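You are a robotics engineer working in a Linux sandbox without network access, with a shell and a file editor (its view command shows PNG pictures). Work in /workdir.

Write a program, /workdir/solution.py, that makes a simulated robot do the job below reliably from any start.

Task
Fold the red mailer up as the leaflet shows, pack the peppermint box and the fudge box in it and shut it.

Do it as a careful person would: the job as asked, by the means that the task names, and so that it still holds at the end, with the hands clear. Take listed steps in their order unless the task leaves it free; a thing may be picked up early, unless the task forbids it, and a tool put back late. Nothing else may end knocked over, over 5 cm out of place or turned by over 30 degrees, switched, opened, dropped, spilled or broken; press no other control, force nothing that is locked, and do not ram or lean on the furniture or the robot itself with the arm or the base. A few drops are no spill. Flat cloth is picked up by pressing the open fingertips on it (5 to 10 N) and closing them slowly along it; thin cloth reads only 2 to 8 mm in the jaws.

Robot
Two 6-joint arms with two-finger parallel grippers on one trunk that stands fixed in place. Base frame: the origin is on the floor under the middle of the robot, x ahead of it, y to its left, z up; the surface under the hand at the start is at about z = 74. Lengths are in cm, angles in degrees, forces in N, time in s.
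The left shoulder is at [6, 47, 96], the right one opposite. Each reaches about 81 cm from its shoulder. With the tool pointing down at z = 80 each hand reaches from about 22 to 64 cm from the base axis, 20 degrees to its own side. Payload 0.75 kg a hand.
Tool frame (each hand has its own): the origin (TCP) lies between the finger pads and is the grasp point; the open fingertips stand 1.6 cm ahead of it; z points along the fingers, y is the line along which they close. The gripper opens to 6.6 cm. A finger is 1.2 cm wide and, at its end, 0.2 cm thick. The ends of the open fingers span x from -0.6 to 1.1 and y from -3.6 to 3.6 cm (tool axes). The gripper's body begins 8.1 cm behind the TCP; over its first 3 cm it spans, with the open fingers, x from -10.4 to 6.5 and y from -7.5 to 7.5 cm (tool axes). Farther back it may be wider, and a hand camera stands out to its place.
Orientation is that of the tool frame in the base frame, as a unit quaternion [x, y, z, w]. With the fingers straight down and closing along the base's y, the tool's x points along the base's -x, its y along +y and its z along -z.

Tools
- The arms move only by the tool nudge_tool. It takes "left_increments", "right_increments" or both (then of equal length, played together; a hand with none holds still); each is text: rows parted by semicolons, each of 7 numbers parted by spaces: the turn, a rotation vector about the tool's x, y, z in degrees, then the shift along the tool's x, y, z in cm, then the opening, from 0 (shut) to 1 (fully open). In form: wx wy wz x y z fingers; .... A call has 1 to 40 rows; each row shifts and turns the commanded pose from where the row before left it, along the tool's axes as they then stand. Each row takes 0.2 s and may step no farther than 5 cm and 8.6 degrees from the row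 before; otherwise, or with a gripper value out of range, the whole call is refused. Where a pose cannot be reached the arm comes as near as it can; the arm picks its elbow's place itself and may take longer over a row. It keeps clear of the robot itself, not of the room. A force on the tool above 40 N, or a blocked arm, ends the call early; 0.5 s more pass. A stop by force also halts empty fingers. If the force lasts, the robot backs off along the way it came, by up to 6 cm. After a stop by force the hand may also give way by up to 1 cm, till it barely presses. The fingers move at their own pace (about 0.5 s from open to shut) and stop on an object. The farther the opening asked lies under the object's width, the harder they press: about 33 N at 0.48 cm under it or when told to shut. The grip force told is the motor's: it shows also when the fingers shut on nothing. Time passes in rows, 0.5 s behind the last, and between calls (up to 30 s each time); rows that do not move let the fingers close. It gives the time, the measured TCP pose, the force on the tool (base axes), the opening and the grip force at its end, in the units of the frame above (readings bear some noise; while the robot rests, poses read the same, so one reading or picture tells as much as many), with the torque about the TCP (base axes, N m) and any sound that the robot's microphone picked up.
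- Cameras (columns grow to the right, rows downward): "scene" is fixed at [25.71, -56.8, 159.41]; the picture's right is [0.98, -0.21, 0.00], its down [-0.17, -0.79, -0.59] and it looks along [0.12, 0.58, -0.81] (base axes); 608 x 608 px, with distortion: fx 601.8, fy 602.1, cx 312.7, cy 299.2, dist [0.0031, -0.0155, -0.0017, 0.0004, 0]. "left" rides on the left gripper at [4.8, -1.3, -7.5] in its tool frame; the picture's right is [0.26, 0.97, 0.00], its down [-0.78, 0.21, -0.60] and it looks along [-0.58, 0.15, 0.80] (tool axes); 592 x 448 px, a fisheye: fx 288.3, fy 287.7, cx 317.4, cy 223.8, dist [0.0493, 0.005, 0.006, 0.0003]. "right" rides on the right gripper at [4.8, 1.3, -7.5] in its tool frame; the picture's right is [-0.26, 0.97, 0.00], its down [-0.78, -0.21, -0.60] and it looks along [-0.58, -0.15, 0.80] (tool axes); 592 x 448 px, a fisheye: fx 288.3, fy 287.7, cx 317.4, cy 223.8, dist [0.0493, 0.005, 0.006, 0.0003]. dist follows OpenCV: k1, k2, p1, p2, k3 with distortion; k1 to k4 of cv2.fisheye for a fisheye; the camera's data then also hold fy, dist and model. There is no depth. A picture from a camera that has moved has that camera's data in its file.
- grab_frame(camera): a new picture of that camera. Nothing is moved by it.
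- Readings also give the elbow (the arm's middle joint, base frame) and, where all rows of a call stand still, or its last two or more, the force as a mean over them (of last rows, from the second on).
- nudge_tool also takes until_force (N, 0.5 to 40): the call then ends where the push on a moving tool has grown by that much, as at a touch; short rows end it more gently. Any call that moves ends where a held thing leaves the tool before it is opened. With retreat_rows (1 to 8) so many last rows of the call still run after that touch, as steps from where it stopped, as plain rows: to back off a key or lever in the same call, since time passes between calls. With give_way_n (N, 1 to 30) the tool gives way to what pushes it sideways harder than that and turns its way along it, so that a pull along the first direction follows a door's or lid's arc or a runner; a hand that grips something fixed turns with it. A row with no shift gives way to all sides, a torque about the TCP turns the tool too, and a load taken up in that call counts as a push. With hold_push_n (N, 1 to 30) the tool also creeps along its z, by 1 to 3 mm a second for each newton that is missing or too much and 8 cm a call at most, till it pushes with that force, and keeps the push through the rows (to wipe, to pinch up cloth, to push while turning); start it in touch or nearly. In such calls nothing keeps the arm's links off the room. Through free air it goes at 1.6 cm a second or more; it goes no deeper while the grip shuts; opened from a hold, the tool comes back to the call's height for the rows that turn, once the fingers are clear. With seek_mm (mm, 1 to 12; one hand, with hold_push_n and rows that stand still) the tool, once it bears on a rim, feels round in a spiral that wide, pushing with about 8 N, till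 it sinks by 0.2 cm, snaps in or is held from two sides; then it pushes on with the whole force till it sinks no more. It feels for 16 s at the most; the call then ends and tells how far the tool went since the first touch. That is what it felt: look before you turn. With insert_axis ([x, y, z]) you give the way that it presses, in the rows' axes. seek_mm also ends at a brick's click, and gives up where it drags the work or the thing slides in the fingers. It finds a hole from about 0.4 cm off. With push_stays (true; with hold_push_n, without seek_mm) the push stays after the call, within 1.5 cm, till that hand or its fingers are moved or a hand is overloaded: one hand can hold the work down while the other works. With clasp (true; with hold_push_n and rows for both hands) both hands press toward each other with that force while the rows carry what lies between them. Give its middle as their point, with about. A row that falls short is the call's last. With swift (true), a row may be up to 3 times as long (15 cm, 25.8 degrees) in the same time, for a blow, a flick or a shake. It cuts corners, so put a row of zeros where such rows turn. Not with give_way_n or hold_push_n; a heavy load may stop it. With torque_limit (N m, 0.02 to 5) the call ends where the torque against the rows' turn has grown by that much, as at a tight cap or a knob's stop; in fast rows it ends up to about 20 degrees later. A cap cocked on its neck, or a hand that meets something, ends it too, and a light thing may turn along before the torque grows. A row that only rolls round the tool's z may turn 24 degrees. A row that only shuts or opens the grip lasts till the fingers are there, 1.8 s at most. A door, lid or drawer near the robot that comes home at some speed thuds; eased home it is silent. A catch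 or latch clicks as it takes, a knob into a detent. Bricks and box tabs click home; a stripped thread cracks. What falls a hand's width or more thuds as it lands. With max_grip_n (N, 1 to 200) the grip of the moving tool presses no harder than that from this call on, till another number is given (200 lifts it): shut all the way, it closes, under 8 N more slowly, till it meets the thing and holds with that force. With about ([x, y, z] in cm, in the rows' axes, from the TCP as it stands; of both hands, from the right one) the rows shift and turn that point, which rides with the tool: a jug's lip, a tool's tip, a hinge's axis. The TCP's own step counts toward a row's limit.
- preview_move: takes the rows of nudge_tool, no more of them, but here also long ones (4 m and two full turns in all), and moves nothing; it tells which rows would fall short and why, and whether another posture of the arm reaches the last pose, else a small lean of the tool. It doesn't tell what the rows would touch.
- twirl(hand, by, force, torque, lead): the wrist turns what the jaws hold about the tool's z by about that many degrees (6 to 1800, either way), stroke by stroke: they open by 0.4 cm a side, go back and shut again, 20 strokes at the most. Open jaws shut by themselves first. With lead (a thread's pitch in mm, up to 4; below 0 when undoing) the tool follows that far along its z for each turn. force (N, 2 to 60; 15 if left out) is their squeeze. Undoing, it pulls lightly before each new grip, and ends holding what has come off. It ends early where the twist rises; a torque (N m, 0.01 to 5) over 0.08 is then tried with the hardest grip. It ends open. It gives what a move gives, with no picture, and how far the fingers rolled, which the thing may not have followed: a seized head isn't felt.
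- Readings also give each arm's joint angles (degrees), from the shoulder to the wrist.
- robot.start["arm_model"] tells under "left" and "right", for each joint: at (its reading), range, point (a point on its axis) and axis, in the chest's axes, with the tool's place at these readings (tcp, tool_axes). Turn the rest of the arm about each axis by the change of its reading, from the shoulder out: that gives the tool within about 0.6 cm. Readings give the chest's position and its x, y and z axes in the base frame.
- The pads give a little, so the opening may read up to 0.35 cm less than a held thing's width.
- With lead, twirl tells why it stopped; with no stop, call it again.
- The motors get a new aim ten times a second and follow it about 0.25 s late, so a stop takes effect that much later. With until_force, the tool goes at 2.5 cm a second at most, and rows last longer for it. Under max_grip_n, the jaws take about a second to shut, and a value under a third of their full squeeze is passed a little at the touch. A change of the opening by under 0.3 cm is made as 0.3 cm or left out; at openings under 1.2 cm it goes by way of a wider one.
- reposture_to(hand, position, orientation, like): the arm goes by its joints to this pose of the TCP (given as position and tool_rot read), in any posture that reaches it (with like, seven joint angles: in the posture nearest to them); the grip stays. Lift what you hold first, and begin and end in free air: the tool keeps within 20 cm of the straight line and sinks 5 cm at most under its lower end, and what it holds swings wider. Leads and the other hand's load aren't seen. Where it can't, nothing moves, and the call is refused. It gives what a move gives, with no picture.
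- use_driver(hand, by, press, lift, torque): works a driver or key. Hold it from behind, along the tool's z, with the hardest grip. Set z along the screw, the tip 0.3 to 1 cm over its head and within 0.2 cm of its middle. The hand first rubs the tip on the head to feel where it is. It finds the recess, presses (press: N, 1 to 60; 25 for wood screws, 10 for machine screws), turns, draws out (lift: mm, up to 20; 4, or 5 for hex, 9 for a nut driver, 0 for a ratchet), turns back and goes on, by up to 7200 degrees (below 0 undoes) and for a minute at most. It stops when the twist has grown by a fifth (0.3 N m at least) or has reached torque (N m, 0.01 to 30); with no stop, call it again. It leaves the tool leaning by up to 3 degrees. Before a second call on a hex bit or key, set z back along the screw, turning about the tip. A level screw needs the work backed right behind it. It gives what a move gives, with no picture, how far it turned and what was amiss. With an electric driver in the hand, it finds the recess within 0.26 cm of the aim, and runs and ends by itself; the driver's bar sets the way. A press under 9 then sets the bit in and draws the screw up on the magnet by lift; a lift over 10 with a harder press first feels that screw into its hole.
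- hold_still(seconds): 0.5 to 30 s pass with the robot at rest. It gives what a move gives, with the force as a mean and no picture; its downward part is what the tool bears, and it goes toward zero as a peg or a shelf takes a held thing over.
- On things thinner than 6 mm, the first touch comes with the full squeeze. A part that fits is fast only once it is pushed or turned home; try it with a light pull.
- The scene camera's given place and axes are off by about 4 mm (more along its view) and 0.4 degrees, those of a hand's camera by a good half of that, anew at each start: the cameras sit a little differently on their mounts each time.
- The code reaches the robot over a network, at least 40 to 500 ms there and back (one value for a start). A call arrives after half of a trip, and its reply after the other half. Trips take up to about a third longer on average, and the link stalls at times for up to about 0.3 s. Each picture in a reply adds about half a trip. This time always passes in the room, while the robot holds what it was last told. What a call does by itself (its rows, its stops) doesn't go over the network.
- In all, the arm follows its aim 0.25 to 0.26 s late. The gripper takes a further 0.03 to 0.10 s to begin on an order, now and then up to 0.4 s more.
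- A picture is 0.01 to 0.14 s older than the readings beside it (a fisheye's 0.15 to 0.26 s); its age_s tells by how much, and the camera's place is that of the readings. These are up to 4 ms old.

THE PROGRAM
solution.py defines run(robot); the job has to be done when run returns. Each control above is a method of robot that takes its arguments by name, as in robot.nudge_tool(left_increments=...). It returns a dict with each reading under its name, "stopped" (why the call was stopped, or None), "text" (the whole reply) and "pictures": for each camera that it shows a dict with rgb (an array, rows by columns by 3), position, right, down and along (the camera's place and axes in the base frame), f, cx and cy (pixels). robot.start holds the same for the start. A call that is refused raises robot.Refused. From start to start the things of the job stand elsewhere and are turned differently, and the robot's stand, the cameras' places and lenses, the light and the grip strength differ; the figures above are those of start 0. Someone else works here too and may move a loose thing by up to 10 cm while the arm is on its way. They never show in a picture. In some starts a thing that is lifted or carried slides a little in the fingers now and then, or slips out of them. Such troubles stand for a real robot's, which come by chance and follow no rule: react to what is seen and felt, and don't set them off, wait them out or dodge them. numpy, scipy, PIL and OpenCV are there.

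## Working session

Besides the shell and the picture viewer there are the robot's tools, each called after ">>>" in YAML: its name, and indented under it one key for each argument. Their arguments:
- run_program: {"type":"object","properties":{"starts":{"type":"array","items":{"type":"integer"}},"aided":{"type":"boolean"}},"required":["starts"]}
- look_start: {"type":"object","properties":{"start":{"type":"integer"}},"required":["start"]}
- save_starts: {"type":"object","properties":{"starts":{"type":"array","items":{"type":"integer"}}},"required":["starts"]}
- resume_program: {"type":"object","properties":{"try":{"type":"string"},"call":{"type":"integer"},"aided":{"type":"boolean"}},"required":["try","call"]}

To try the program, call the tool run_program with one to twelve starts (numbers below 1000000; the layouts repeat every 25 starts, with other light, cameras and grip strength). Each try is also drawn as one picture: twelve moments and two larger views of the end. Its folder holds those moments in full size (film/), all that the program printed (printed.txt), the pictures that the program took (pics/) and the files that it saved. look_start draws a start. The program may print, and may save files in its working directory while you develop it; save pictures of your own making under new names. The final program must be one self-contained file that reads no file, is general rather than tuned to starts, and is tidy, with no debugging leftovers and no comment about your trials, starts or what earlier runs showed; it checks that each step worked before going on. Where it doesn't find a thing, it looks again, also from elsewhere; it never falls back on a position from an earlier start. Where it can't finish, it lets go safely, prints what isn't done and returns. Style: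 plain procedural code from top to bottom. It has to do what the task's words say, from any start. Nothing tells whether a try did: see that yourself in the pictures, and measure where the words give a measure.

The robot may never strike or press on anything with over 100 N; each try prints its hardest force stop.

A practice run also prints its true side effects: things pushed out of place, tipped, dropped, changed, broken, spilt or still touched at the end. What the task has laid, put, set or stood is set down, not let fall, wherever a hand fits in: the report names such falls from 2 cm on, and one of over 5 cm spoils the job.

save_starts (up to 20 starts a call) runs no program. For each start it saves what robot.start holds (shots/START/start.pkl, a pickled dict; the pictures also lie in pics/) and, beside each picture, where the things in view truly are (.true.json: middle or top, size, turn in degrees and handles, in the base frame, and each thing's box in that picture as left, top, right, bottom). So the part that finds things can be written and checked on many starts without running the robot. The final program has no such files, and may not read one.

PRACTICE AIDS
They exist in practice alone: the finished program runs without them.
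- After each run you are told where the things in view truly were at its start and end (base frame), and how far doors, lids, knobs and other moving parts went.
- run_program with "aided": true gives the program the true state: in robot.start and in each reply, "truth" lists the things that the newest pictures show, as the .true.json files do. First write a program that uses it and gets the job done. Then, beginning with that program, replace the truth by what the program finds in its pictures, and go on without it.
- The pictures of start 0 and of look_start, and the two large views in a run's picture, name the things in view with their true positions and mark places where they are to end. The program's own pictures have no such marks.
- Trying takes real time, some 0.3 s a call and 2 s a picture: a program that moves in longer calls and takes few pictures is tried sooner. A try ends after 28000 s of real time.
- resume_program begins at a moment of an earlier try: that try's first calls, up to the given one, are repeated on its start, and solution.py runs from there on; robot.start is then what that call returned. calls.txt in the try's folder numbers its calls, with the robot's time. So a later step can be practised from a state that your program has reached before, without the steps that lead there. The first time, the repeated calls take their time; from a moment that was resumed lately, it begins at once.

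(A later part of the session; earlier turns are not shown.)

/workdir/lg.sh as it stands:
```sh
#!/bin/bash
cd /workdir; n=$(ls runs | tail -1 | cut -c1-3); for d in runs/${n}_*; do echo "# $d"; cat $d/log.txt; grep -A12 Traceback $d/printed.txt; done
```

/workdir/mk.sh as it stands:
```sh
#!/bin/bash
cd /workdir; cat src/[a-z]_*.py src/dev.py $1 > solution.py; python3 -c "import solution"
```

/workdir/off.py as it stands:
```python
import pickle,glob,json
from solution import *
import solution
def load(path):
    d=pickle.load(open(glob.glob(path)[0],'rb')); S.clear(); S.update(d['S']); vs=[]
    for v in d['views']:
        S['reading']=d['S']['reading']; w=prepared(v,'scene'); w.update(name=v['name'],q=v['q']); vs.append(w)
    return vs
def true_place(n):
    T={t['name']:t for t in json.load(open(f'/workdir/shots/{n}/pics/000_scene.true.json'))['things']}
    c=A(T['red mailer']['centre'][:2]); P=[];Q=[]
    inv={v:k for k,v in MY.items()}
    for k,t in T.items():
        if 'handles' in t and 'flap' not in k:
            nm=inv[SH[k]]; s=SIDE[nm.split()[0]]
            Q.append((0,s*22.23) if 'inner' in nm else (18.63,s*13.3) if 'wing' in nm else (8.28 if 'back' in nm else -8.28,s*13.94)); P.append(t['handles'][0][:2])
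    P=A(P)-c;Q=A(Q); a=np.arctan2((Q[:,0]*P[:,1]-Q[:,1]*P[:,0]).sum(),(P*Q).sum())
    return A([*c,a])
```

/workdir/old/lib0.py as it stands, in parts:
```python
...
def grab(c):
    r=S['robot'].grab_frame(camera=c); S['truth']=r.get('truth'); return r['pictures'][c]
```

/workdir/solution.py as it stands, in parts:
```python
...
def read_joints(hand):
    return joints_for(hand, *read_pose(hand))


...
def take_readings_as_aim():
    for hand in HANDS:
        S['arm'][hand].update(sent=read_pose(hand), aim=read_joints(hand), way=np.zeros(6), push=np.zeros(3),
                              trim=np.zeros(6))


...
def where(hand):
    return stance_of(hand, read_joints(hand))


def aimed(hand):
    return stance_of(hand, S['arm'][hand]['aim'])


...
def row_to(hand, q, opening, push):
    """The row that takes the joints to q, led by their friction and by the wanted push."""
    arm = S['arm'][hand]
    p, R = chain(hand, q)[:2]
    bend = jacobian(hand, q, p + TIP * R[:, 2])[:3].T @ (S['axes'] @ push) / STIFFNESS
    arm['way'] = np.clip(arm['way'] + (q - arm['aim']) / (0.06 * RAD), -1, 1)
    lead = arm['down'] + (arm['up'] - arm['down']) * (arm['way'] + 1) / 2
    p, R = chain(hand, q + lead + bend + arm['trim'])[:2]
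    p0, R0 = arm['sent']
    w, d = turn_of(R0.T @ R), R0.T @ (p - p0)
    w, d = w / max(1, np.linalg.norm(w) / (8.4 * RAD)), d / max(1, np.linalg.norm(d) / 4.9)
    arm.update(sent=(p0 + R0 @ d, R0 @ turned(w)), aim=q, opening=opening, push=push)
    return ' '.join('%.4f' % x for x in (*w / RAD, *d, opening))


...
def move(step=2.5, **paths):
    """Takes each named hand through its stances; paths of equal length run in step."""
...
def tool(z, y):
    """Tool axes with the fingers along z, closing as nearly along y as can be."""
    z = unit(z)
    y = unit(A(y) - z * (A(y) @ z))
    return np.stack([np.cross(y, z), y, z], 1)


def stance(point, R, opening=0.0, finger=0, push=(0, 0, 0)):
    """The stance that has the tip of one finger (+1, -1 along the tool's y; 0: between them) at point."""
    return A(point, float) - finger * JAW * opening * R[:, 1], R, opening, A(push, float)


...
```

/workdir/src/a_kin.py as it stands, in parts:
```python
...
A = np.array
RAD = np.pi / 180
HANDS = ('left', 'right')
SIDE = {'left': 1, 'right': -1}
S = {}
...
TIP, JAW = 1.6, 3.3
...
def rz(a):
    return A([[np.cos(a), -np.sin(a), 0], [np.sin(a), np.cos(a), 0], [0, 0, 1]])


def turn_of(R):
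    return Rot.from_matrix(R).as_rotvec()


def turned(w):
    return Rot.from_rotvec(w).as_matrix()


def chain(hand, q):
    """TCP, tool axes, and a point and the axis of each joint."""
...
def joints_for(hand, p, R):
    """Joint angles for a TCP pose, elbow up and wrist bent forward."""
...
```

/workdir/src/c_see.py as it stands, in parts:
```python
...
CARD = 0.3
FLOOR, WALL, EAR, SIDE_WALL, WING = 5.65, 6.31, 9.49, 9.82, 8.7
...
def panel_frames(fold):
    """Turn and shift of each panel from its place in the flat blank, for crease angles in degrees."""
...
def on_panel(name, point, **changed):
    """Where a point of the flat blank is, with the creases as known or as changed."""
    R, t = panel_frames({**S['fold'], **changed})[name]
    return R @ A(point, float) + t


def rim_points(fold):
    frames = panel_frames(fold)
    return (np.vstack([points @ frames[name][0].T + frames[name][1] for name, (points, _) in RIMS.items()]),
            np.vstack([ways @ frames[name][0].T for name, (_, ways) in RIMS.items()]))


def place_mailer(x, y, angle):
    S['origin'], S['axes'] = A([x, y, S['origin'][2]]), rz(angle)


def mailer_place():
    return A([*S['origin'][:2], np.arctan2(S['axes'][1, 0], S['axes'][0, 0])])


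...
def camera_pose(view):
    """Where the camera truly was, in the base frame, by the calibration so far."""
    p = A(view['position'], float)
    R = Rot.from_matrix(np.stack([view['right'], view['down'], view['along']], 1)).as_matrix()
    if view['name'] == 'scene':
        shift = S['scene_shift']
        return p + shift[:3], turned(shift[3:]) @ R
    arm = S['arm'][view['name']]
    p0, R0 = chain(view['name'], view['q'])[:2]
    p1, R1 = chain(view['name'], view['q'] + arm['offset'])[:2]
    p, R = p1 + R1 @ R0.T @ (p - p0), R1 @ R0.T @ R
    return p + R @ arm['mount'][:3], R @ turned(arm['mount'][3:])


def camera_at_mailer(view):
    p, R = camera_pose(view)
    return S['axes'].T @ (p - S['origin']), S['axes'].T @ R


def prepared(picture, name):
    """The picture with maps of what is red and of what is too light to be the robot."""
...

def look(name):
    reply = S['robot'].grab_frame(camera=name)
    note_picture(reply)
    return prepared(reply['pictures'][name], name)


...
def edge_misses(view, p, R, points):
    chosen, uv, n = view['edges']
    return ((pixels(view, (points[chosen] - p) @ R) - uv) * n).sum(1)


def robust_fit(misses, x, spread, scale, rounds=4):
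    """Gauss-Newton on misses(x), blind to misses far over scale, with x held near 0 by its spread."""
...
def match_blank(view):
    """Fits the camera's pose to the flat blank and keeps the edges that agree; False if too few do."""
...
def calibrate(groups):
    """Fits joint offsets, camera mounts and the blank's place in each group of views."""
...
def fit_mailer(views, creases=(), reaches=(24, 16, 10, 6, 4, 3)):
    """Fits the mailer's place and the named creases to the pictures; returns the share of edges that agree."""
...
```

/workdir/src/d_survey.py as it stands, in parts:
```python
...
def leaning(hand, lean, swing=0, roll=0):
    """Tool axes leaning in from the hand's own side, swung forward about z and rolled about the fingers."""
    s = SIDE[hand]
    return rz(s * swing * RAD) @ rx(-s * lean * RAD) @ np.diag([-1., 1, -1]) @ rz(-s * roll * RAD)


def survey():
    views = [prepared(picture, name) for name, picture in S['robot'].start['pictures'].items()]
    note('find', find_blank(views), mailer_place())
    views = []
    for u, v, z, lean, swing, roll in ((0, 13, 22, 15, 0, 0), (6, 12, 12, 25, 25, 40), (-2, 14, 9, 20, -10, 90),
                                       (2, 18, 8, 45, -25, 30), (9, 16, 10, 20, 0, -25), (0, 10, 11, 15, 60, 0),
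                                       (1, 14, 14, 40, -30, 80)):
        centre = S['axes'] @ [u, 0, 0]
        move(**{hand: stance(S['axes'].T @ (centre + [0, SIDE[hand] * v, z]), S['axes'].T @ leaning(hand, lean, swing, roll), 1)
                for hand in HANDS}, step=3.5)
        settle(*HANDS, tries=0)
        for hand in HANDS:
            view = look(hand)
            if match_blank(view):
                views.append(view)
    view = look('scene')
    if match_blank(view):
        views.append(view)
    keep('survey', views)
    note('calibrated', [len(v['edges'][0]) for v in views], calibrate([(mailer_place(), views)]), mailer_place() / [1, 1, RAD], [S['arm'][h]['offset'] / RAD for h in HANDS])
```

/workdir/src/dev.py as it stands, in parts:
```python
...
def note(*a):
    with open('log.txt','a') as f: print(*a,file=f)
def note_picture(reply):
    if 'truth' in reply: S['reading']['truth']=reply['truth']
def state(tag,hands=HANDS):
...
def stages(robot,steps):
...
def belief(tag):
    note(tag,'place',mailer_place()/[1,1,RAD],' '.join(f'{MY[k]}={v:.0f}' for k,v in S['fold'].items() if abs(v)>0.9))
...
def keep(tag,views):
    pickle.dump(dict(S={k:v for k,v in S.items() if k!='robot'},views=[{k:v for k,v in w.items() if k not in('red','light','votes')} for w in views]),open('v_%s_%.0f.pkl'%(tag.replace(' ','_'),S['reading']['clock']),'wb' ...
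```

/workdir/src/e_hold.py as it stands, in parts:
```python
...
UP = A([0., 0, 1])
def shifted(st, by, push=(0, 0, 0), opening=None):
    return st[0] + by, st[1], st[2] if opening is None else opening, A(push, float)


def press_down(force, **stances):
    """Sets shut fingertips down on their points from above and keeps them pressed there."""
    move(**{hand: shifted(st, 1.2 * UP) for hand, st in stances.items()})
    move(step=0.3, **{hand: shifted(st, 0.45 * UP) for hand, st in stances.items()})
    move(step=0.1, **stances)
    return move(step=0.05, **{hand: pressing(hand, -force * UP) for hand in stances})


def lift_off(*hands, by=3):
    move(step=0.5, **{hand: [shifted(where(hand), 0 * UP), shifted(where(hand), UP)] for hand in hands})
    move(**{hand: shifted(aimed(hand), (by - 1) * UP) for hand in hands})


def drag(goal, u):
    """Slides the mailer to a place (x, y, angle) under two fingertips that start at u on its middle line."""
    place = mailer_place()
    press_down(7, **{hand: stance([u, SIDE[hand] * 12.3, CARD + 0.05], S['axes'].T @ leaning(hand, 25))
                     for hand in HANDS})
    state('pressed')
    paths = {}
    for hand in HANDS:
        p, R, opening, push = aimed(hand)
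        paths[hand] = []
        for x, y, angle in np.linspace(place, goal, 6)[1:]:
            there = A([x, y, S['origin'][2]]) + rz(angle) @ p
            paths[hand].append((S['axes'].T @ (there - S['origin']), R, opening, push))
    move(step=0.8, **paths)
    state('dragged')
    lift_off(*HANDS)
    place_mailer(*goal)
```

```bash
cd /workdir && cat > t.py <<'E'
from off import *
from scipy.optimize import least_squares
def grav(hand,q):
    p,R,pts,ax=chain(hand,q)
    ms=[(0.8,(pts[1]+pts[2])/2,1),(0.75,(pts[2]+pts[3])/2,2),(0.2,pts[3]+3*R[:,2],4),(0.75,p-9*R[:,2]-1*R[:,0],5)]
    return A([sum(m*9.81*np.cross(c-pts[j],[0,0,-1])@ax[j] for m,c,l in ms if l>=j) for j in range(6)])/100
D=[]
for n in (13,18,22):
    vs=load(f'runs/018_start{n}/v_survey*'); calibrate([(mailer_place(),vs)]); pts=rim_points(S['fold'])[0]; tp=true_place(n)
    for h in HANDS:
        L=[];last=None
        for v in [v for v in vs if v['name']==h]:
            p,R=camera_at_mailer(v)
            f=lambda x: edge_misses(v,p+x[:3],turned(x[3:])@R,pts)
            x=robust_fit(f,np.zeros(6),[3]*3+[.1]*3,1)
            Rr=Rot.from_matrix(np.stack([v['right'], v['down'], v['along']], 1)).as_matrix()
            p0,R0=chain(h,v['q'])[:2]
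            way=np.sign(v['q']-last) if last is not None else np.zeros(6); last=v['q']
            L.append((v['q'],R0.T@(A(v['position'])-p0),R0.T@Rr,A([*tp[:2],74])+rz(tp[2])@(p+x[:3]),rz(tp[2])@turned(x[3:])@R,grav(h,v['q']),way))
        D.append((n,h,L))
pickle.dump(D,open('poses.pkl','wb'))
feats={'none':lambda q,g,w:0*q,'grav':lambda q,g,w:g/A([1,4,3,.3,.5,.05]),'sgn':lambda q,g,w:np.tanh(g/A([1,.1,.1,.02,.02,.005])),'way':lambda q,g,w:w,'scale':lambda q,g,w:q-A([.7,.3,1.9,.4,.9,.9]),'sin2':lambda q,g,w:np.sin(2*q)}
for n,h,L in D:
    print(n,h)
    for k,F in feats.items():
        def res(x,pr=1):
            r=[]
            for q,pc,Rc,p,R,g,w in L:
                p1,R1=chain(h,q+x[:6]*RAD+x[12:18]*RAD*F(q,g,w))[:2]
                Rm=R1@Rc
                r+=[*((p1+R1@pc+Rm@x[6:9]-p)/0.05),*(turn_of(R@(Rm@turned(x[9:12]*RAD)).T)/RAD/0.15)]
            return A(r+list(x/A([3]*6+[.2]*6+[2]*6))) if pr else A(r).reshape(-1,6)*([.05]*3+[.15]*3)
        x=least_squares(res,np.zeros(18)).x; r=res(x,0)
        print('  ',k,'%.2f %.2f'%(r[:,:3].std(),r[:,3:].std()),np.round(x[:6],1),x[6:9],np.round(x[12:],1))
print(A([l[5] for l in D[0][2]]))
E
python3 t.py | sed 's/  */ /g'
```

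```text
13 left
 none 0.11 0.39 [ 1.5 -0. -0.2 -4.5 1. 1.5] [-0.27 0.23 -0.22] [0. 0. 0. 0. 0. 0.]
 grav 0.10 0.31 [ 1.5 -0.8 -0.3 -5. 0.9 1.5] [-0.24 0.21 -0.22] [ 0. 0.5 0.2 -0.7 0.4 0.5]
 sgn 0.11 0.35 [ 1.5 -0.1 -0.1 -4.8 0.9 1.5] [-0.25 0.2 -0.2 ] [-0. -0. -0.1 -0.3 0.2 0.2]
 way 0.09 0.27 [ 1.5 -0.1 -0.3 -4.5 1.1 1.6] [-0.22 0.2 -0.14] [-0.1 -0.1 -0. 0.1 -0.2 -0.6]
 scale 0.08 0.25 [ 1.4 0.5 -0.1 -4.3 0.4 1.3] [-0.1 0.38 -0.57] [-1.6 -0.9 -0.8 0.7 -0.1 -0.7]
 sin2 0.10 0.35 [ 2. 0.2 0.5 -5. -0.3 1.6] [-0.21 0.3 -0.33] [-0.4 -0.2 0.7 0.8 1.1 -0.2]
13 right
 none 0.16 0.47 [ 2.1 -0.1 1.7 -2.6 -5.9 2.6] [-0.08 0.04 0.01] [0. 0. 0. 0. 0. 0.]
 grav 0.15 0.42 [ 2.2 -0.9 2.7 -2.8 -6. 3.1] [-0.09 0.04 0.04] [-0. 0.4 -0.8 -0.5 0.2 -1.4]
 sgn 0.15 0.47 [ 2.1 -0.1 1.2 -2.7 -6. 2.3] [-0.1 0.03 0.01] [-0. -0. 0.5 -0.2 0. 0.3]
 way 0.13 0.39 [ 2.2 0.2 1.8 -2.7 -6.5 2.7] [-0. 0.11 -0.31] [ 0.1 -0. 0.3 1.2 0. 1.3]
 scale 0.15 0.42 [ 2.2 -0.2 1.9 -2.6 -6.1 2.5] [-0.05 0.07 -0.01] [0.3 0.8 0.4 1. 0.4 0.5]
 sin2 0.15 0.46 [ 1.4 -0.4 1.7 -2.7 -5.3 2.5] [-0.1 0.05 -0.04] [ 0.7 0.4 -0.2 0.4 -0.8 0.1]
18 left
 none 0.14 0.57 [-0.7 -0.4 0.2 1.2 1.1 -2. ] [ 0.15 0.17 -0.04] [0. 0. 0. 0. 0. 0.]
 grav 0.11 0.54 [-0.7 -2.1 1. 0.9 1.2 -2.2] [0.17 0.09 0.06] [-0. 1.1 -0.9 -0.2 0.9 0.9]
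 sgn 0.14 0.53 [-0.6 -0.3 0.1 1. 1.1 -2.5] [0.17 0.12 0.02] [ 0. -0.2 0. 0. 0.4 0.7]
 way 0.11 0.43 [-0.8 -0.5 0.1 1.2 1.1 -1.8] [0.19 0.1 0.01] [-0.2 -0. -0.2 -0.6 -0.3 -0.7]
 scale 0.10 0.45 [-0.7 0.1 -0.1 1.5 0.7 -2.4] [ 0.35 0.21 -0.31] [-1.9 -0.1 -0.6 -0.4 -0.9 -1. ]
 sin2 0.12 0.58 [-1.3 -0.5 -0.3 1.1 0.8 -2. ] [ 0.15 0.14 -0.01] [ 0.7 0.3 -0.5 0.3 0.2 -0.1]
18 right
 none 0.03 0.09 [ 1.2 -0.4 0.5 -3.2 -1. 0. ] [-0.01 0.11 -0.38] [0. 0. 0. 0. 0. 0.]
 grav 0.03 0.09 [ 1.2 -0.4 0.3 -3.2 -1. -0. ] [-0. 0.11 -0.39] [ 0. 0.1 0.2 0. -0. 0.2]
 sgn 0.03 0.09 [ 1.2 -0.3 0.4 -3.2 -1. -0.9] [-0.01 0.11 -0.38] [-0. -0.1 0.2 -0. 0. 1. ]
 way 0.02 0.10 [ 1.2 -0.4 0.5 -3.2 -0.9 0.1] [-0.03 0.09 -0.34] [ 0. -0. -0. -0. -0. 0.1]
 scale 0.03 0.08 [ 1.1 -0.7 0.6 -3.3 -0.8 0.2] [ 0.04 -0.01 -0.2 ] [ 0.8 0.3 -0.2 -0.2 -0.2 -0. ]
 sin2 0.03 0.09 [ 1.5 -0.5 0.7 -3.2 -1.1 0.1] [ 0.01 0.11 -0.37] [-0.3 0.2 0.2 0. 0.1 -0.1]
22 left
 none 0.05 0.12 [ 1.3 0.1 -0.2 -3.7 -0.1 0.6] [ 0.11 0.01 -0.04] [0. 0. 0. 0. 0. 0.]
 grav 0.04 0.11 [ 1.3 0.3 0.1 -3.7 -0.1 0.4] [ 0.12 -0.01 -0.04] [-0. -0.1 -0.3 -0. 0.1 0.4]
 sgn 0.04 0.09 [ 1.3 0.1 -0.1 -3.7 -0.1 0.2] [ 0.11 0.01 -0.05] [-0. 0. -0. -0. 0. 0.4]
 way 0.04 0.12 [ 1.3 0.1 -0.2 -3.7 -0.1 0.7] [ 0.12 -0.01 -0.06] [-0. -0. 0.1 -0.1 -0. -0.1]
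 scale 0.04 0.12 [ 1.3 0.1 -0.1 -3.6 -0.1 0.5] [ 0.11 -0.02 -0.05] [-0. 0. 0.4 -0. 0.1 -0.1]
 sin2 0.04 0.13 [ 1.2 0. -0.2 -3.6 0.1 0.5] [ 0.1 -0.02 -0.04] [ 0.1 0.1 -0.2 -0. -0.2 0.1]
22 right
 none 0.07 0.17 [-0. -0.8 1.1 0.6 -1.3 -1.4] [ 0.12 -0.15 -0.35] [0. 0. 0. 0. 0. 0.]
 grav 0.05 0.17 [-0.1 -0.7 2.1 0.6 -1.2 -1.3] [ 0.12 -0.17 -0.33] [-0. -0. -0.8 -0. 0.1 -0.5]
 sgn 0.06 0.17 [-0. -0.5 0.8 0.5 -1.3 -1.3] [ 0.12 -0.15 -0.36] [ 0. -0.2 0.4 -0.1 -0. -0.2]
 way 0.06 0.16 [-0. -0.7 1.2 0.6 -1.3 -1.5] [ 0.13 -0.13 -0.4 ] [-0. 0. -0. 0. 0. 0.1]
 scale 0.05 0.17 [-0.1 -1.1 1.3 0.5 -1.1 -1.4] [ 0.17 -0.24 -0.2 ] [0.6 0.9 0.5 0. 0.2 0.2]
 sin2 0.05 0.18 [-0.2 -1.2 1.1 0.6 -0.8 -1.5] [ 0.13 -0.18 -0.33] [ 0.1 0.5 -0.2 0. -0.5 0. ]
[[ 0. 4.81 3.9 -0.1 0.19 0.02]
 [ 0. 4.8 3.2 -0.09 0.24 0.02]
 [ 0. 5.05 2.86 -0.13 0.04 0. ]
 [ 0. 5.46 2.17 -0.33 -0.42 0.05]
 [ 0. 5.34 3.05 -0.21 0.07 0.02]
 [ 0. 5.43 3.2 0.13 0.14 0.02]
 [ 0. 5.39 2.92 -0.38 -0.25 0.01]]
```

```bash
cd /workdir
python3 - <<'E'
s=open('src/c_see.py').read()
s=s.replace('''def look(name):
    reply = S['robot'].grab_frame(camera=name)
    note_picture(reply)
    return prepared(reply['pictures'][name], name)
''','''def look(*names):
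    wait(0.5)
    views = []
    for name in names:
        reply = S['robot'].grab_frame(camera=name)
        note_picture(reply)
        views.append(prepared(reply['pictures'][name], name))
    return views
''')
open('src/c_see.py','w').write(s)
s=open('src/b_move.py').read()
s=s.replace("aim=read_joints(hand), way=np.zeros(6), push=np.zeros(3),\n                              trim=np.zeros(6))","aim=read_joints(hand), driven=read_joints(hand), way=np.zeros(6),\n                              push=np.zeros(3))")
s=s.replace("(q - arm['aim']) / (0.06 * RAD)","(q + bend - arm['driven']) / (0.06 * RAD)").replace(" + arm['trim']","").replace("aim=q, opening","aim=q, driven=q + bend, opening")
s+='''def wait(seconds):
    S['reading'].update(S['robot'].hold_still(seconds=seconds))


'''
open('src/b_move.py','w').write(s)
s=open('src/d_survey.py').read()
s=s.replace("""        for hand in HANDS:
            view = look(hand)
            if match_blank(view):
                views.append(view)
    view = look('scene')
    if match_blank(view):
        views.append(view)
""","""        views += [view for view in look(*HANDS) if match_blank(view)]
    views += [view for view in look('scene') if match_blank(view)]
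""")
open('src/d_survey.py','w').write(s)
s=open('src/e_hold.py').read()
s=s.replace("move(step=0.1, **stances)","move(step=0.1, **{hand: shifted(st, -0.1 * UP) for hand, st in stances.items()})")
s+='''def locate(u=0, creases=()):
    """Looks at the mailer from both sides and fits its place."""
    move(**{hand: stance([u, SIDE[hand] * 13, 14], S['axes'].T @ leaning(hand, 20), 1) for hand in HANDS})
    views = look(*HANDS)
    agree = fit_mailer(views, creases)
    belief('located %.2f' % agree); state('   ', [])
    keep('locate', views)
    return agree


def bring_to(goal, u):
    for attempt in range(3):
        miss = np.abs(mailer_place() - goal)
        if np.all(miss < [1.2, 1.5, 4 * RAD]):
            return
        drag(goal, u)
        locate(u)


'''
s=s.replace("    state('pressed')\n","").replace("    state('dragged')\n","")
open('src/e_hold.py','w').write(s)
E
cat > src/f_fold.py <<'E'
# ---------------------------------------------------------------- folding
def other(hand):
    return HANDS[1 - HANDS.index(hand)]


def hold(hand, u, v, lean=40, swing=0):
    return press_down(8, **{hand: stance([u, v, CARD + 0.1], leaning(hand, lean, swing))})


def raise_edge(hand, edge, outward, radius, R, angle=50):
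    """Lifts a flat panel: the lower fingertip, set on the table, presses on the cut edge and carries it up."""
    edge, outward = A([*edge, 0.]), A([*outward, 0.])
    finger = np.sign(R[:, 1] @ outward)

    def tip(point, push=(0, 0, 0)):
        return stance(point, R, 0.6, finger, push)

    def felt():
        return where(hand)[0] + finger * JAW * 0.6 * where(hand)[1][:, 1]
    outside = edge + 0.7 * outward
    move(**{hand: tip(outside + 1.5 * UP)})
    move(step=0.3, **{hand: tip(outside + 0.6 * UP)})
    move(step=0.1, **{hand: tip(outside - 0.25 * UP)})
    table = felt()[2] * UP
    move(step=0.15, **{hand: tip(edge + table, -3 * outward - UP)})
    move(step=0.03, **{hand: tip(edge + table - 0.05 * outward, -7 * outward - UP)})
    beyond = (felt() - edge) @ outward
    note('table %.2f beyond %.2f z %.2f' % (table[2], beyond, felt()[2])); state('press', [hand])
    arc = []
    for a in np.arange(5, angle + 1, 5) * RAD:
        ray = np.cos(a) * outward + np.sin(a) * UP
        arc.append(tip(edge + table + (beyond - 0.05 - radius) * outward + radius * ray, -7 * ray))
    move(step=0.7, **{hand: arc})
    state('arc', [hand])
    move(step=0.7, **{hand: shifted(aimed(hand), 3 * outward)})
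    state('released', [])


def riding(name, st, **changed):
    """A stance given on the flat blank, carried along with a panel."""
    R, t = panel_frames({**S['fold'], **changed})[name]
    return R @ st[0] + t, R @ st[1], st[2], R @ st[3]


def raise_back(hand):
    s, wing = SIDE[hand], hand + ' wing'
    hold(other(hand), 18.6, -s * 3)
    raise_edge(hand, (18.6, s * 14.25), (0, s), 5.5, leaning(hand, 15))
    R = leaning(hand, 47)
    under = lambda angle, r: stance(on_panel(wing, (18.6, s * (WING + r), 0), **{wing: angle}), R, 0.6, s)
    move(**{hand: [under(20, 8), under(7, 7)]})
    move(step=0.8, **{hand: [under(8, 5), under(20, 4.4), under(33, 3.9), under(43, 3.5)]})
    state('under')
    grip = stance(on_panel(wing, (18.6, s * (WING + 3.5), CARD / 2), **{wing: 43}), R, 0)
    move(step=0.4, **{hand: grip})
    state('pinched')
    lift_off(other(hand))
    hold(other(hand), 2, 0)
    for b in (20, 40, 60, 75):
        move(step=1, **{hand: [riding('lid', grip, back=a, lid=-0.5 * a) for a in range(b - 15, b + 1, 5)]})
        state('raised %d' % b)
    move(**{hand: shifted(aimed(hand), 0 * UP, opening=0.6)})
    move(step=1, **{hand: shifted(aimed(hand), -4 * aimed(hand)[1][:, 2])})
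    look('scene'); state('let go')


E
cat > exp.py <<'E'
def first_drag():
    x,y,a=mailer_place()
    bring_to(A([min(x-1.5,30),np.clip(y,-3,3),0]),8.5)
def back1(): raise_back('left')
def run(robot): stages(robot,[survey,first_drag,back1])
E
./mk.sh exp.py
```

```text
(no output)
```

>>> run_program:
  starts: [7]
  aided: true

```text
start 7: the program ran to its end; ended at 108 s after 72 calls; force stops 0; side effects: post box is still touched; picture: runs/019_start7/film.png
truly, at the start (base frame, cm): red mailer middle [35.3, -4.2, 74.1], turned -81.0 degrees; peppermint box middle [45.3, 26.8, 74.8], turned -57.0 degrees; red mailer inside top [35.7, -4.2, 74.3], turned -81.0 degrees; fudge box middle [53.4, -30.3, 74.9], turned 10.0 degrees; red mailer right wall top middle [38.0, -20.5, 74.1], turned to 0.0 degrees (shut 90.0, open 0.0); red mailer right inner wall middle [38.6, -23.9, 74.1], turned to 0.0 degrees (shut 90.0, open 0.0); red mailer right outer wall middle [37.4, -17.1, 74.1], turned to -0.0 degrees (shut 90.0, open 0.0); red mailer right front ear middle [28.7, -17.5, 74.1], turned to -0.0 degrees (shut 90.0, open 0.0); red mailer right back ear middle [45.8, -14.7, 74.1], turned to 0.0 degrees (shut 90.0, open 0.0); red mailer left front ear middle [24.8, 6.2, 74.1], turned to -0.0 degrees (shut 90.0, open 0.0); red mailer left wall top middle [32.6, 12.0, 74.1], turned to 0.0 degrees (shut 90.0, open 0.0); red mailer left outer wall middle [33.2, 8.6, 74.1], turned to -0.0 degrees (shut 90.0, open 0.0); red mailer left inner wall middle [32.0, 15.4, 74.1], turned to 0.0 degrees (shut 90.0, open 0.0); red mailer front wall middle [26.6, -5.7, 74.1], turned to 0.0 degrees (shut 90.0, open 0.0); red mailer left back ear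 middle [41.9, 9.0, 74.1], turned to 0.0 degrees (shut 90.0, open 0.0); red mailer back wall middle [44.0, -2.8, 74.1], turned to -0.0 degrees (shut 90.0, open 0.0)
truly, at the end (base frame, cm): red mailer middle [30.8, -3.4, 74.1], turned -84.0 degrees; peppermint box middle [45.3, 26.8, 74.8], turned -57.0 degrees; red mailer inside top [31.2, -3.3, 74.3], turned -84.0 degrees; fudge box middle [53.4, -30.3, 74.9], turned 10.0 degrees; red mailer back wall middle [39.5, -2.4, 74.9], turned to 14.6 degrees (shut 90.0, open 0.0); red mailer front wall middle [22.1, -4.4, 74.2], turned to 0.1 degrees (shut 90.0, open 0.0); red mailer right outer wall middle [32.2, -16.3, 74.2], turned to 0.0 degrees (shut 90.0, open 0.0); red mailer left outer wall middle [29.4, 9.5, 74.1], turned to 0.0 degrees (shut 90.0, open 0.0); red mailer right back ear middle [40.6, -14.4, 74.9], turned to 0.0 degrees (shut 90.0, open 0.0); red mailer left back ear middle [38.0, 9.5, 74.9], turned to 0.0 degrees (shut 90.0, open 0.0); red mailer left lid wing middle [46.4, 9.3, 77.8], turned to 20.2 degrees (shut 90.0, open 0.0); red mailer lid middle [47.8, -1.5, 77.0], turned to -0.8 degrees (shut 90.0, open 0.0); red mailer right front ear middle [23.5, -16.3, 74.2], turned to 0.0 degrees (shut 90.0, open 0.0); red mailer left front ear middle [20.9, 7.6, 74.2], turned to 0.0 degrees (shut 90.0, open 0.0); red mailer right wall top middle [32.6, -19.8, 74.2], turned to -0.0 degrees (shut 90.0, open 0.0); red mailer left wall top middle [29.0, 13.0, 74.2], turned to -0.0 degrees (shut 90.0, open 0.0)
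truly, parts that move: red mailer right wall top turns from 90 (shut) to 0 (open) degrees: 0 at the start, 0 to 0 on the way, -0 at the end; red mailer right inner wall turns from 90 (shut) to 0 (open) degrees: 0 at the start, 0 to 0 on the way, -0 at the end; red mailer right outer wall turns from 90 (shut) to 0 (open) degrees: -0 at the start, -0 to -0 on the way, 0 at the end; red mailer right front ear turns from 90 (shut) to 0 (open) degrees: -0 at the start, -0 to -0 on the way, 0 at the end; red mailer right back ear turns from 90 (shut) to 0 (open) degrees: 0 at the start, -0.1 to 0 on the way, 0 at the end; red mailer left front ear turns from 90 (shut) to 0 (open) degrees: -0 at the start, -0 to -0 on the way, 0 at the end; red mailer left wall top turns from 90 (shut) to 0 (open) degrees: 0 at the start, 0 to 0 on the way, -0 at the end; red mailer left outer wall turns from 90 (shut) to 0 (open) degrees: -0 at the start, -0 to -0 on the way, 0 at the end
```

```bash
cd /workdir && ./lg.sh
```

```text
# runs/019_start7
find 0.8481824 [35.   -3.5   0.16]
calibrated [273, 257, 128, 149, 96, 103, 208, 196, 163, 154, 123, 135, 192, 192, 251] 0.3306839977916307 [35.22 -4.07  9.42] [array([ 0.34, -0.05, -0.04, -2.03,  1.11,  1.81]), array([ 0.25, -0.24, -0.25, -0.12,  0.52, -0.67])]
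== survey done, call 31, t=38 M(0.1,-0.1,0.1,y-0,t0) |l 2.9,14.8,13.8 e0.1,-0.1,0.1 f10 |r -1.3,-13.1,14.4 e0.2,-0.0,0.1 f8 
located 0.98 place [30.75 -3.22  2.51] 
    M(0.0,-0.2,0.2,y-1,t0) 
== first_drag done, call 43, t=57 M(0.0,-0.2,0.2,y-1,t0) |l 8.3,12.8,14.2 e-0.0,-0.1,0.2 f8 |r 7.2,-13.0,14.2 e0.0,0.1,0.2 f7 
table 0.17 beyond -0.16 z 0.23
press M(0.3,-0.2,0.2,y-1,t0) |l 18.9,12.2,0.8 e0.3,-0.1,0.1 f10 
arc M(0.3,-0.5,0.2,y0,t0) lw=42 |l 18.7,10.8,4.3 e0.1,0.6,-0.6 f29 
released M(0.3,-0.5,0.2,y0,t0) lw=17 
under M(0.3,-0.5,0.2,y0,t0) lw=38 |l 18.8,10.1,3.5 e0.2,0.1,-0.3 f19 |r 19.2,-3.1,0.6 e0.3,-0.2,-0.0 f14 
pinched M(0.3,-0.5,0.2,y0,t0) lw=42 |l 18.6,11.2,2.4 e-0.0,-0.0,-0.1 f9 w0.18 |r 19.2,-3.1,0.6 e0.3,-0.2,-0.0 f14 
raised 20 M(0.3,-0.4,0.1,y1,t0) B=12 L=-1 lw=43 |l 17.7,11.6,4.9 e-0.0,0.3,-0.9 f24 w0.18 |r 2.2,0.5,0.4 e0.0,0.2,-0.0 f15 
raised 40 M(0.2,-0.3,0.2,y2,t0) B=26 L=-3 lw=44 |l 16.0,11.8,7.7 e0.1,0.6,-1.1 f23 w0.18 |r 2.1,0.6,0.4 e-0.1,0.3,-0.0 f16 
raised 60 M(0.1,-0.2,0.2,y3,t0) B=43 L=-7 lw=44 |l 13.6,12.0,10.1 e0.2,0.7,-0.9 f23 w0.21 |r 2.0,0.7,0.4 e-0.2,0.4,-0.0 f16 
raised 75 M(0.0,-0.2,0.2,y3,t0) B=54 L=-9 lw=43 |l 11.5,12.1,11.3 e0.4,0.9,-0.8 f23 w0.21 |r 1.9,0.7,0.4 e-0.3,0.5,-0.0 f16 
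let go M(0.0,-0.2,0.1,y3,t0) B=15 lw=20 |l 9.3,14.3,14.4 e-0.1,0.1,0.1 f15 |r 1.9,0.7,0.4 e-0.3,0.5,-0.0 f15 
== back1 done, call 72, t=108 M(0.0,-0.2,0.1,y3,t0) B=15 lw=20 |l 9.3,14.3,14.4 e-0.2,0.1,0.1 f12 |r 1.9,0.8,0.4 e-0.3,0.5,-0.0 f15 
```

```bash
cd /workdir
cat > t.py <<'E'
from off import *
load('runs/019_start7/v_locate*')
def grip(hand,b,e,psi):
    s=SIDE[hand]; w=hand+' wing'
    return riding(w,stance((18.6,s*12.2,.15),tool([-np.sin(psi*RAD),-s*np.cos(psi*RAD),0],[0,0,-s])),back=b,**{w:e})
for x,y in ((25.5,3),(30,-3)):
  place_mailer(x,y,0)
  for b,e,psi in ((0,43,0),(20,43,10),(40,40,25),(60,35,40),(80,30,55),(100,20,65),(120,15,70),(135,10,70),(145,10,70)):
    g=grip('left',b,e,psi)
    R=S['axes']@g[1];p=S['origin']+S['axes']@g[0]
    q=joints_for('left',p-TIP*R[:,2],R)
    low=min((p+R@[a,c,-d] for a,c,d in ((3,7.5,9.7),(3,-7.5,9.7),(-3,7.5,9.7),(-3,-7.5,9.7),(6.5,0,9),(6.5,0,12),(-10.4,0,10),(-10.4,0,15))),key=lambda v:v[2])
    print(b,np.round(q/RAD),'wrist',np.round(p-21.5*R[:,2]),'low',np.round(low))
E
python3 t.py
```

```text
0 [ 24.  40. 104.  76.  44. -38.] wrist [44. 30. 91.] low [41. 26. 78.]
20 [ 26.  30. 111.  77.  39. -50.] wrist [41. 30. 96.] low [41. 27. 82.]
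40 [ 28.  22. 116.  70.  39. -56.] wrist [ 39.  29. 100.] low [40. 27. 86.]
60 [ 33.  13. 121.  60.  35. -58.] wrist [ 35.  28. 103.] low [39. 27. 89.]
80 [ 44.   5. 126.  37.  26. -44.] wrist [ 29.  25. 106.] low [27. 24. 92.]
100 [ 57.   0. 133.  -7.  17.  -9.] wrist [ 21.  24. 105.] low [24. 24. 91.]
120 [ 76.   3. 140. -78.  27.  65.] wrist [ 12.  22. 101.] low [12. 19. 88.]
135 [ 89.  13. 143. -96.  45.  87.] wrist [ 6. 22. 96.] low [10. 20. 83.]
145 [ 97.  24. 142. -98.  58.  97.] wrist [ 3. 22. 92.] low [ 9. 20. 79.]
0 [ 28.  48.  85.  68.  44. -22.] wrist [49. 24. 91.] low [46. 20. 78.]
20 [ 30.  39.  93.  68.  39. -35.] wrist [46. 24. 96.] low [45. 21. 82.]
40 [ 33.  31.  98.  62.  39. -42.] wrist [ 43.  23. 100.] low [45. 21. 86.]
60 [ 37.  23. 103.  52.  36. -46.] wrist [ 39.  22. 103.] low [43. 21. 89.]
80 [ 45.  16. 109.  30.  30. -35.] wrist [ 33.  19. 106.] low [32. 18. 92.]
100 [ 56.  12. 117.  -4.  22. -12.] wrist [ 26.  18. 105.] low [28. 18. 91.]
120 [ 71.  13. 125. -70.  26.  52.] wrist [ 17.  16. 101.] low [17. 13. 88.]
135 [ 81.  20. 130. -96.  40.  77.] wrist [11. 16. 96.] low [14. 14. 83.]
145 [  87.   28.  130. -102.   54.   88.] wrist [ 7. 16. 92.] low [13. 14. 79.]
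```

```bash
cd /workdir && ls -la . src && cat mk.sh lg.sh exp.py
```

```text
.:
total 1336
drwxr-xr-x  8 agent agent    4096 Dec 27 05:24 .
drwxr-xr-x 22 root  root     4096 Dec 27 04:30 ..
-rw-r--r--  1 agent agent     186 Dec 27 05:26 exp.py
-rw-r--r--  1 agent agent 1233347 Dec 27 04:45 fits.pkl
-rw-r--r--  1 agent agent    1568 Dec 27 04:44 kin.py
-rwxr-xr-x  1 agent agent     156 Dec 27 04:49 lg.sh
-rwxr-xr-x  1 agent agent     102 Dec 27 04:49 mk.sh
-rw-r--r--  1 agent agent     913 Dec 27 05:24 off.py
drwxr-xr-x  2 agent agent    4096 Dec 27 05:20 old
drwxr-xr-x  2 agent agent    4096 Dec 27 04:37 pics
-rw-r--r--  1 agent agent   22559 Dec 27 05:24 poses.pkl
-rw-r--r--  1 agent agent    1589 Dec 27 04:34 rect.py
drwxr-xr-x 23 agent agent    4096 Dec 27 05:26 runs
drwxr-xr-x 27 agent agent    4096 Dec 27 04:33 shots
-rw-r--r--  1 agent agent   31782 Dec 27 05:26 solution.py
drwxr-xr-x  2 agent agent    4096 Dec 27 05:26 src
drwxr-xr-x  3 agent agent    4096 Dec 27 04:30 start0
-rw-r--r--  1 agent agent     758 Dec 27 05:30 t.py
-rw-r--r--  1 agent agent    3572 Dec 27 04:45 vis.py

src:
total 52
drwxr-xr-x 2 agent agent  4096 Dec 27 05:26 .
drwxr-xr-x 8 agent agent  4096 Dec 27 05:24 ..
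-rw-r--r-- 1 agent agent  2373 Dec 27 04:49 a_kin.py
-rw-r--r-- 1 agent agent  6166 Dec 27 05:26 b_move.py
-rw-r--r-- 1 agent agent 13013 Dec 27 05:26 c_see.py
-rw-r--r-- 1 agent agent  1411 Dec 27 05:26 d_survey.py
-rw-r--r-- 1 agent agent  3645 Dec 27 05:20 dev.py
-rw-r--r-- 1 agent agent  2185 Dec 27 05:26 e_hold.py
-rw-r--r-- 1 agent agent  2803 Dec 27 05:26 f_fold.py
#!/bin/bash
cd /workdir; cat src/[a-z]_*.py src/dev.py $1 > solution.py; python3 -c "import solution"
#!/bin/bash
cd /workdir; n=$(ls runs | tail -1 | cut -c1-3); for d in runs/${n}_*; do echo "# $d"; cat $d/log.txt; grep -A12 Traceback $d/printed.txt; done
def first_drag():
    x,y,a=mailer_place()
    bring_to(A([min(x-1.5,30),np.clip(y,-3,3),0]),8.5)
def back1(): raise_back('left')
def run(robot): stages(robot,[survey,first_drag,back1])
```

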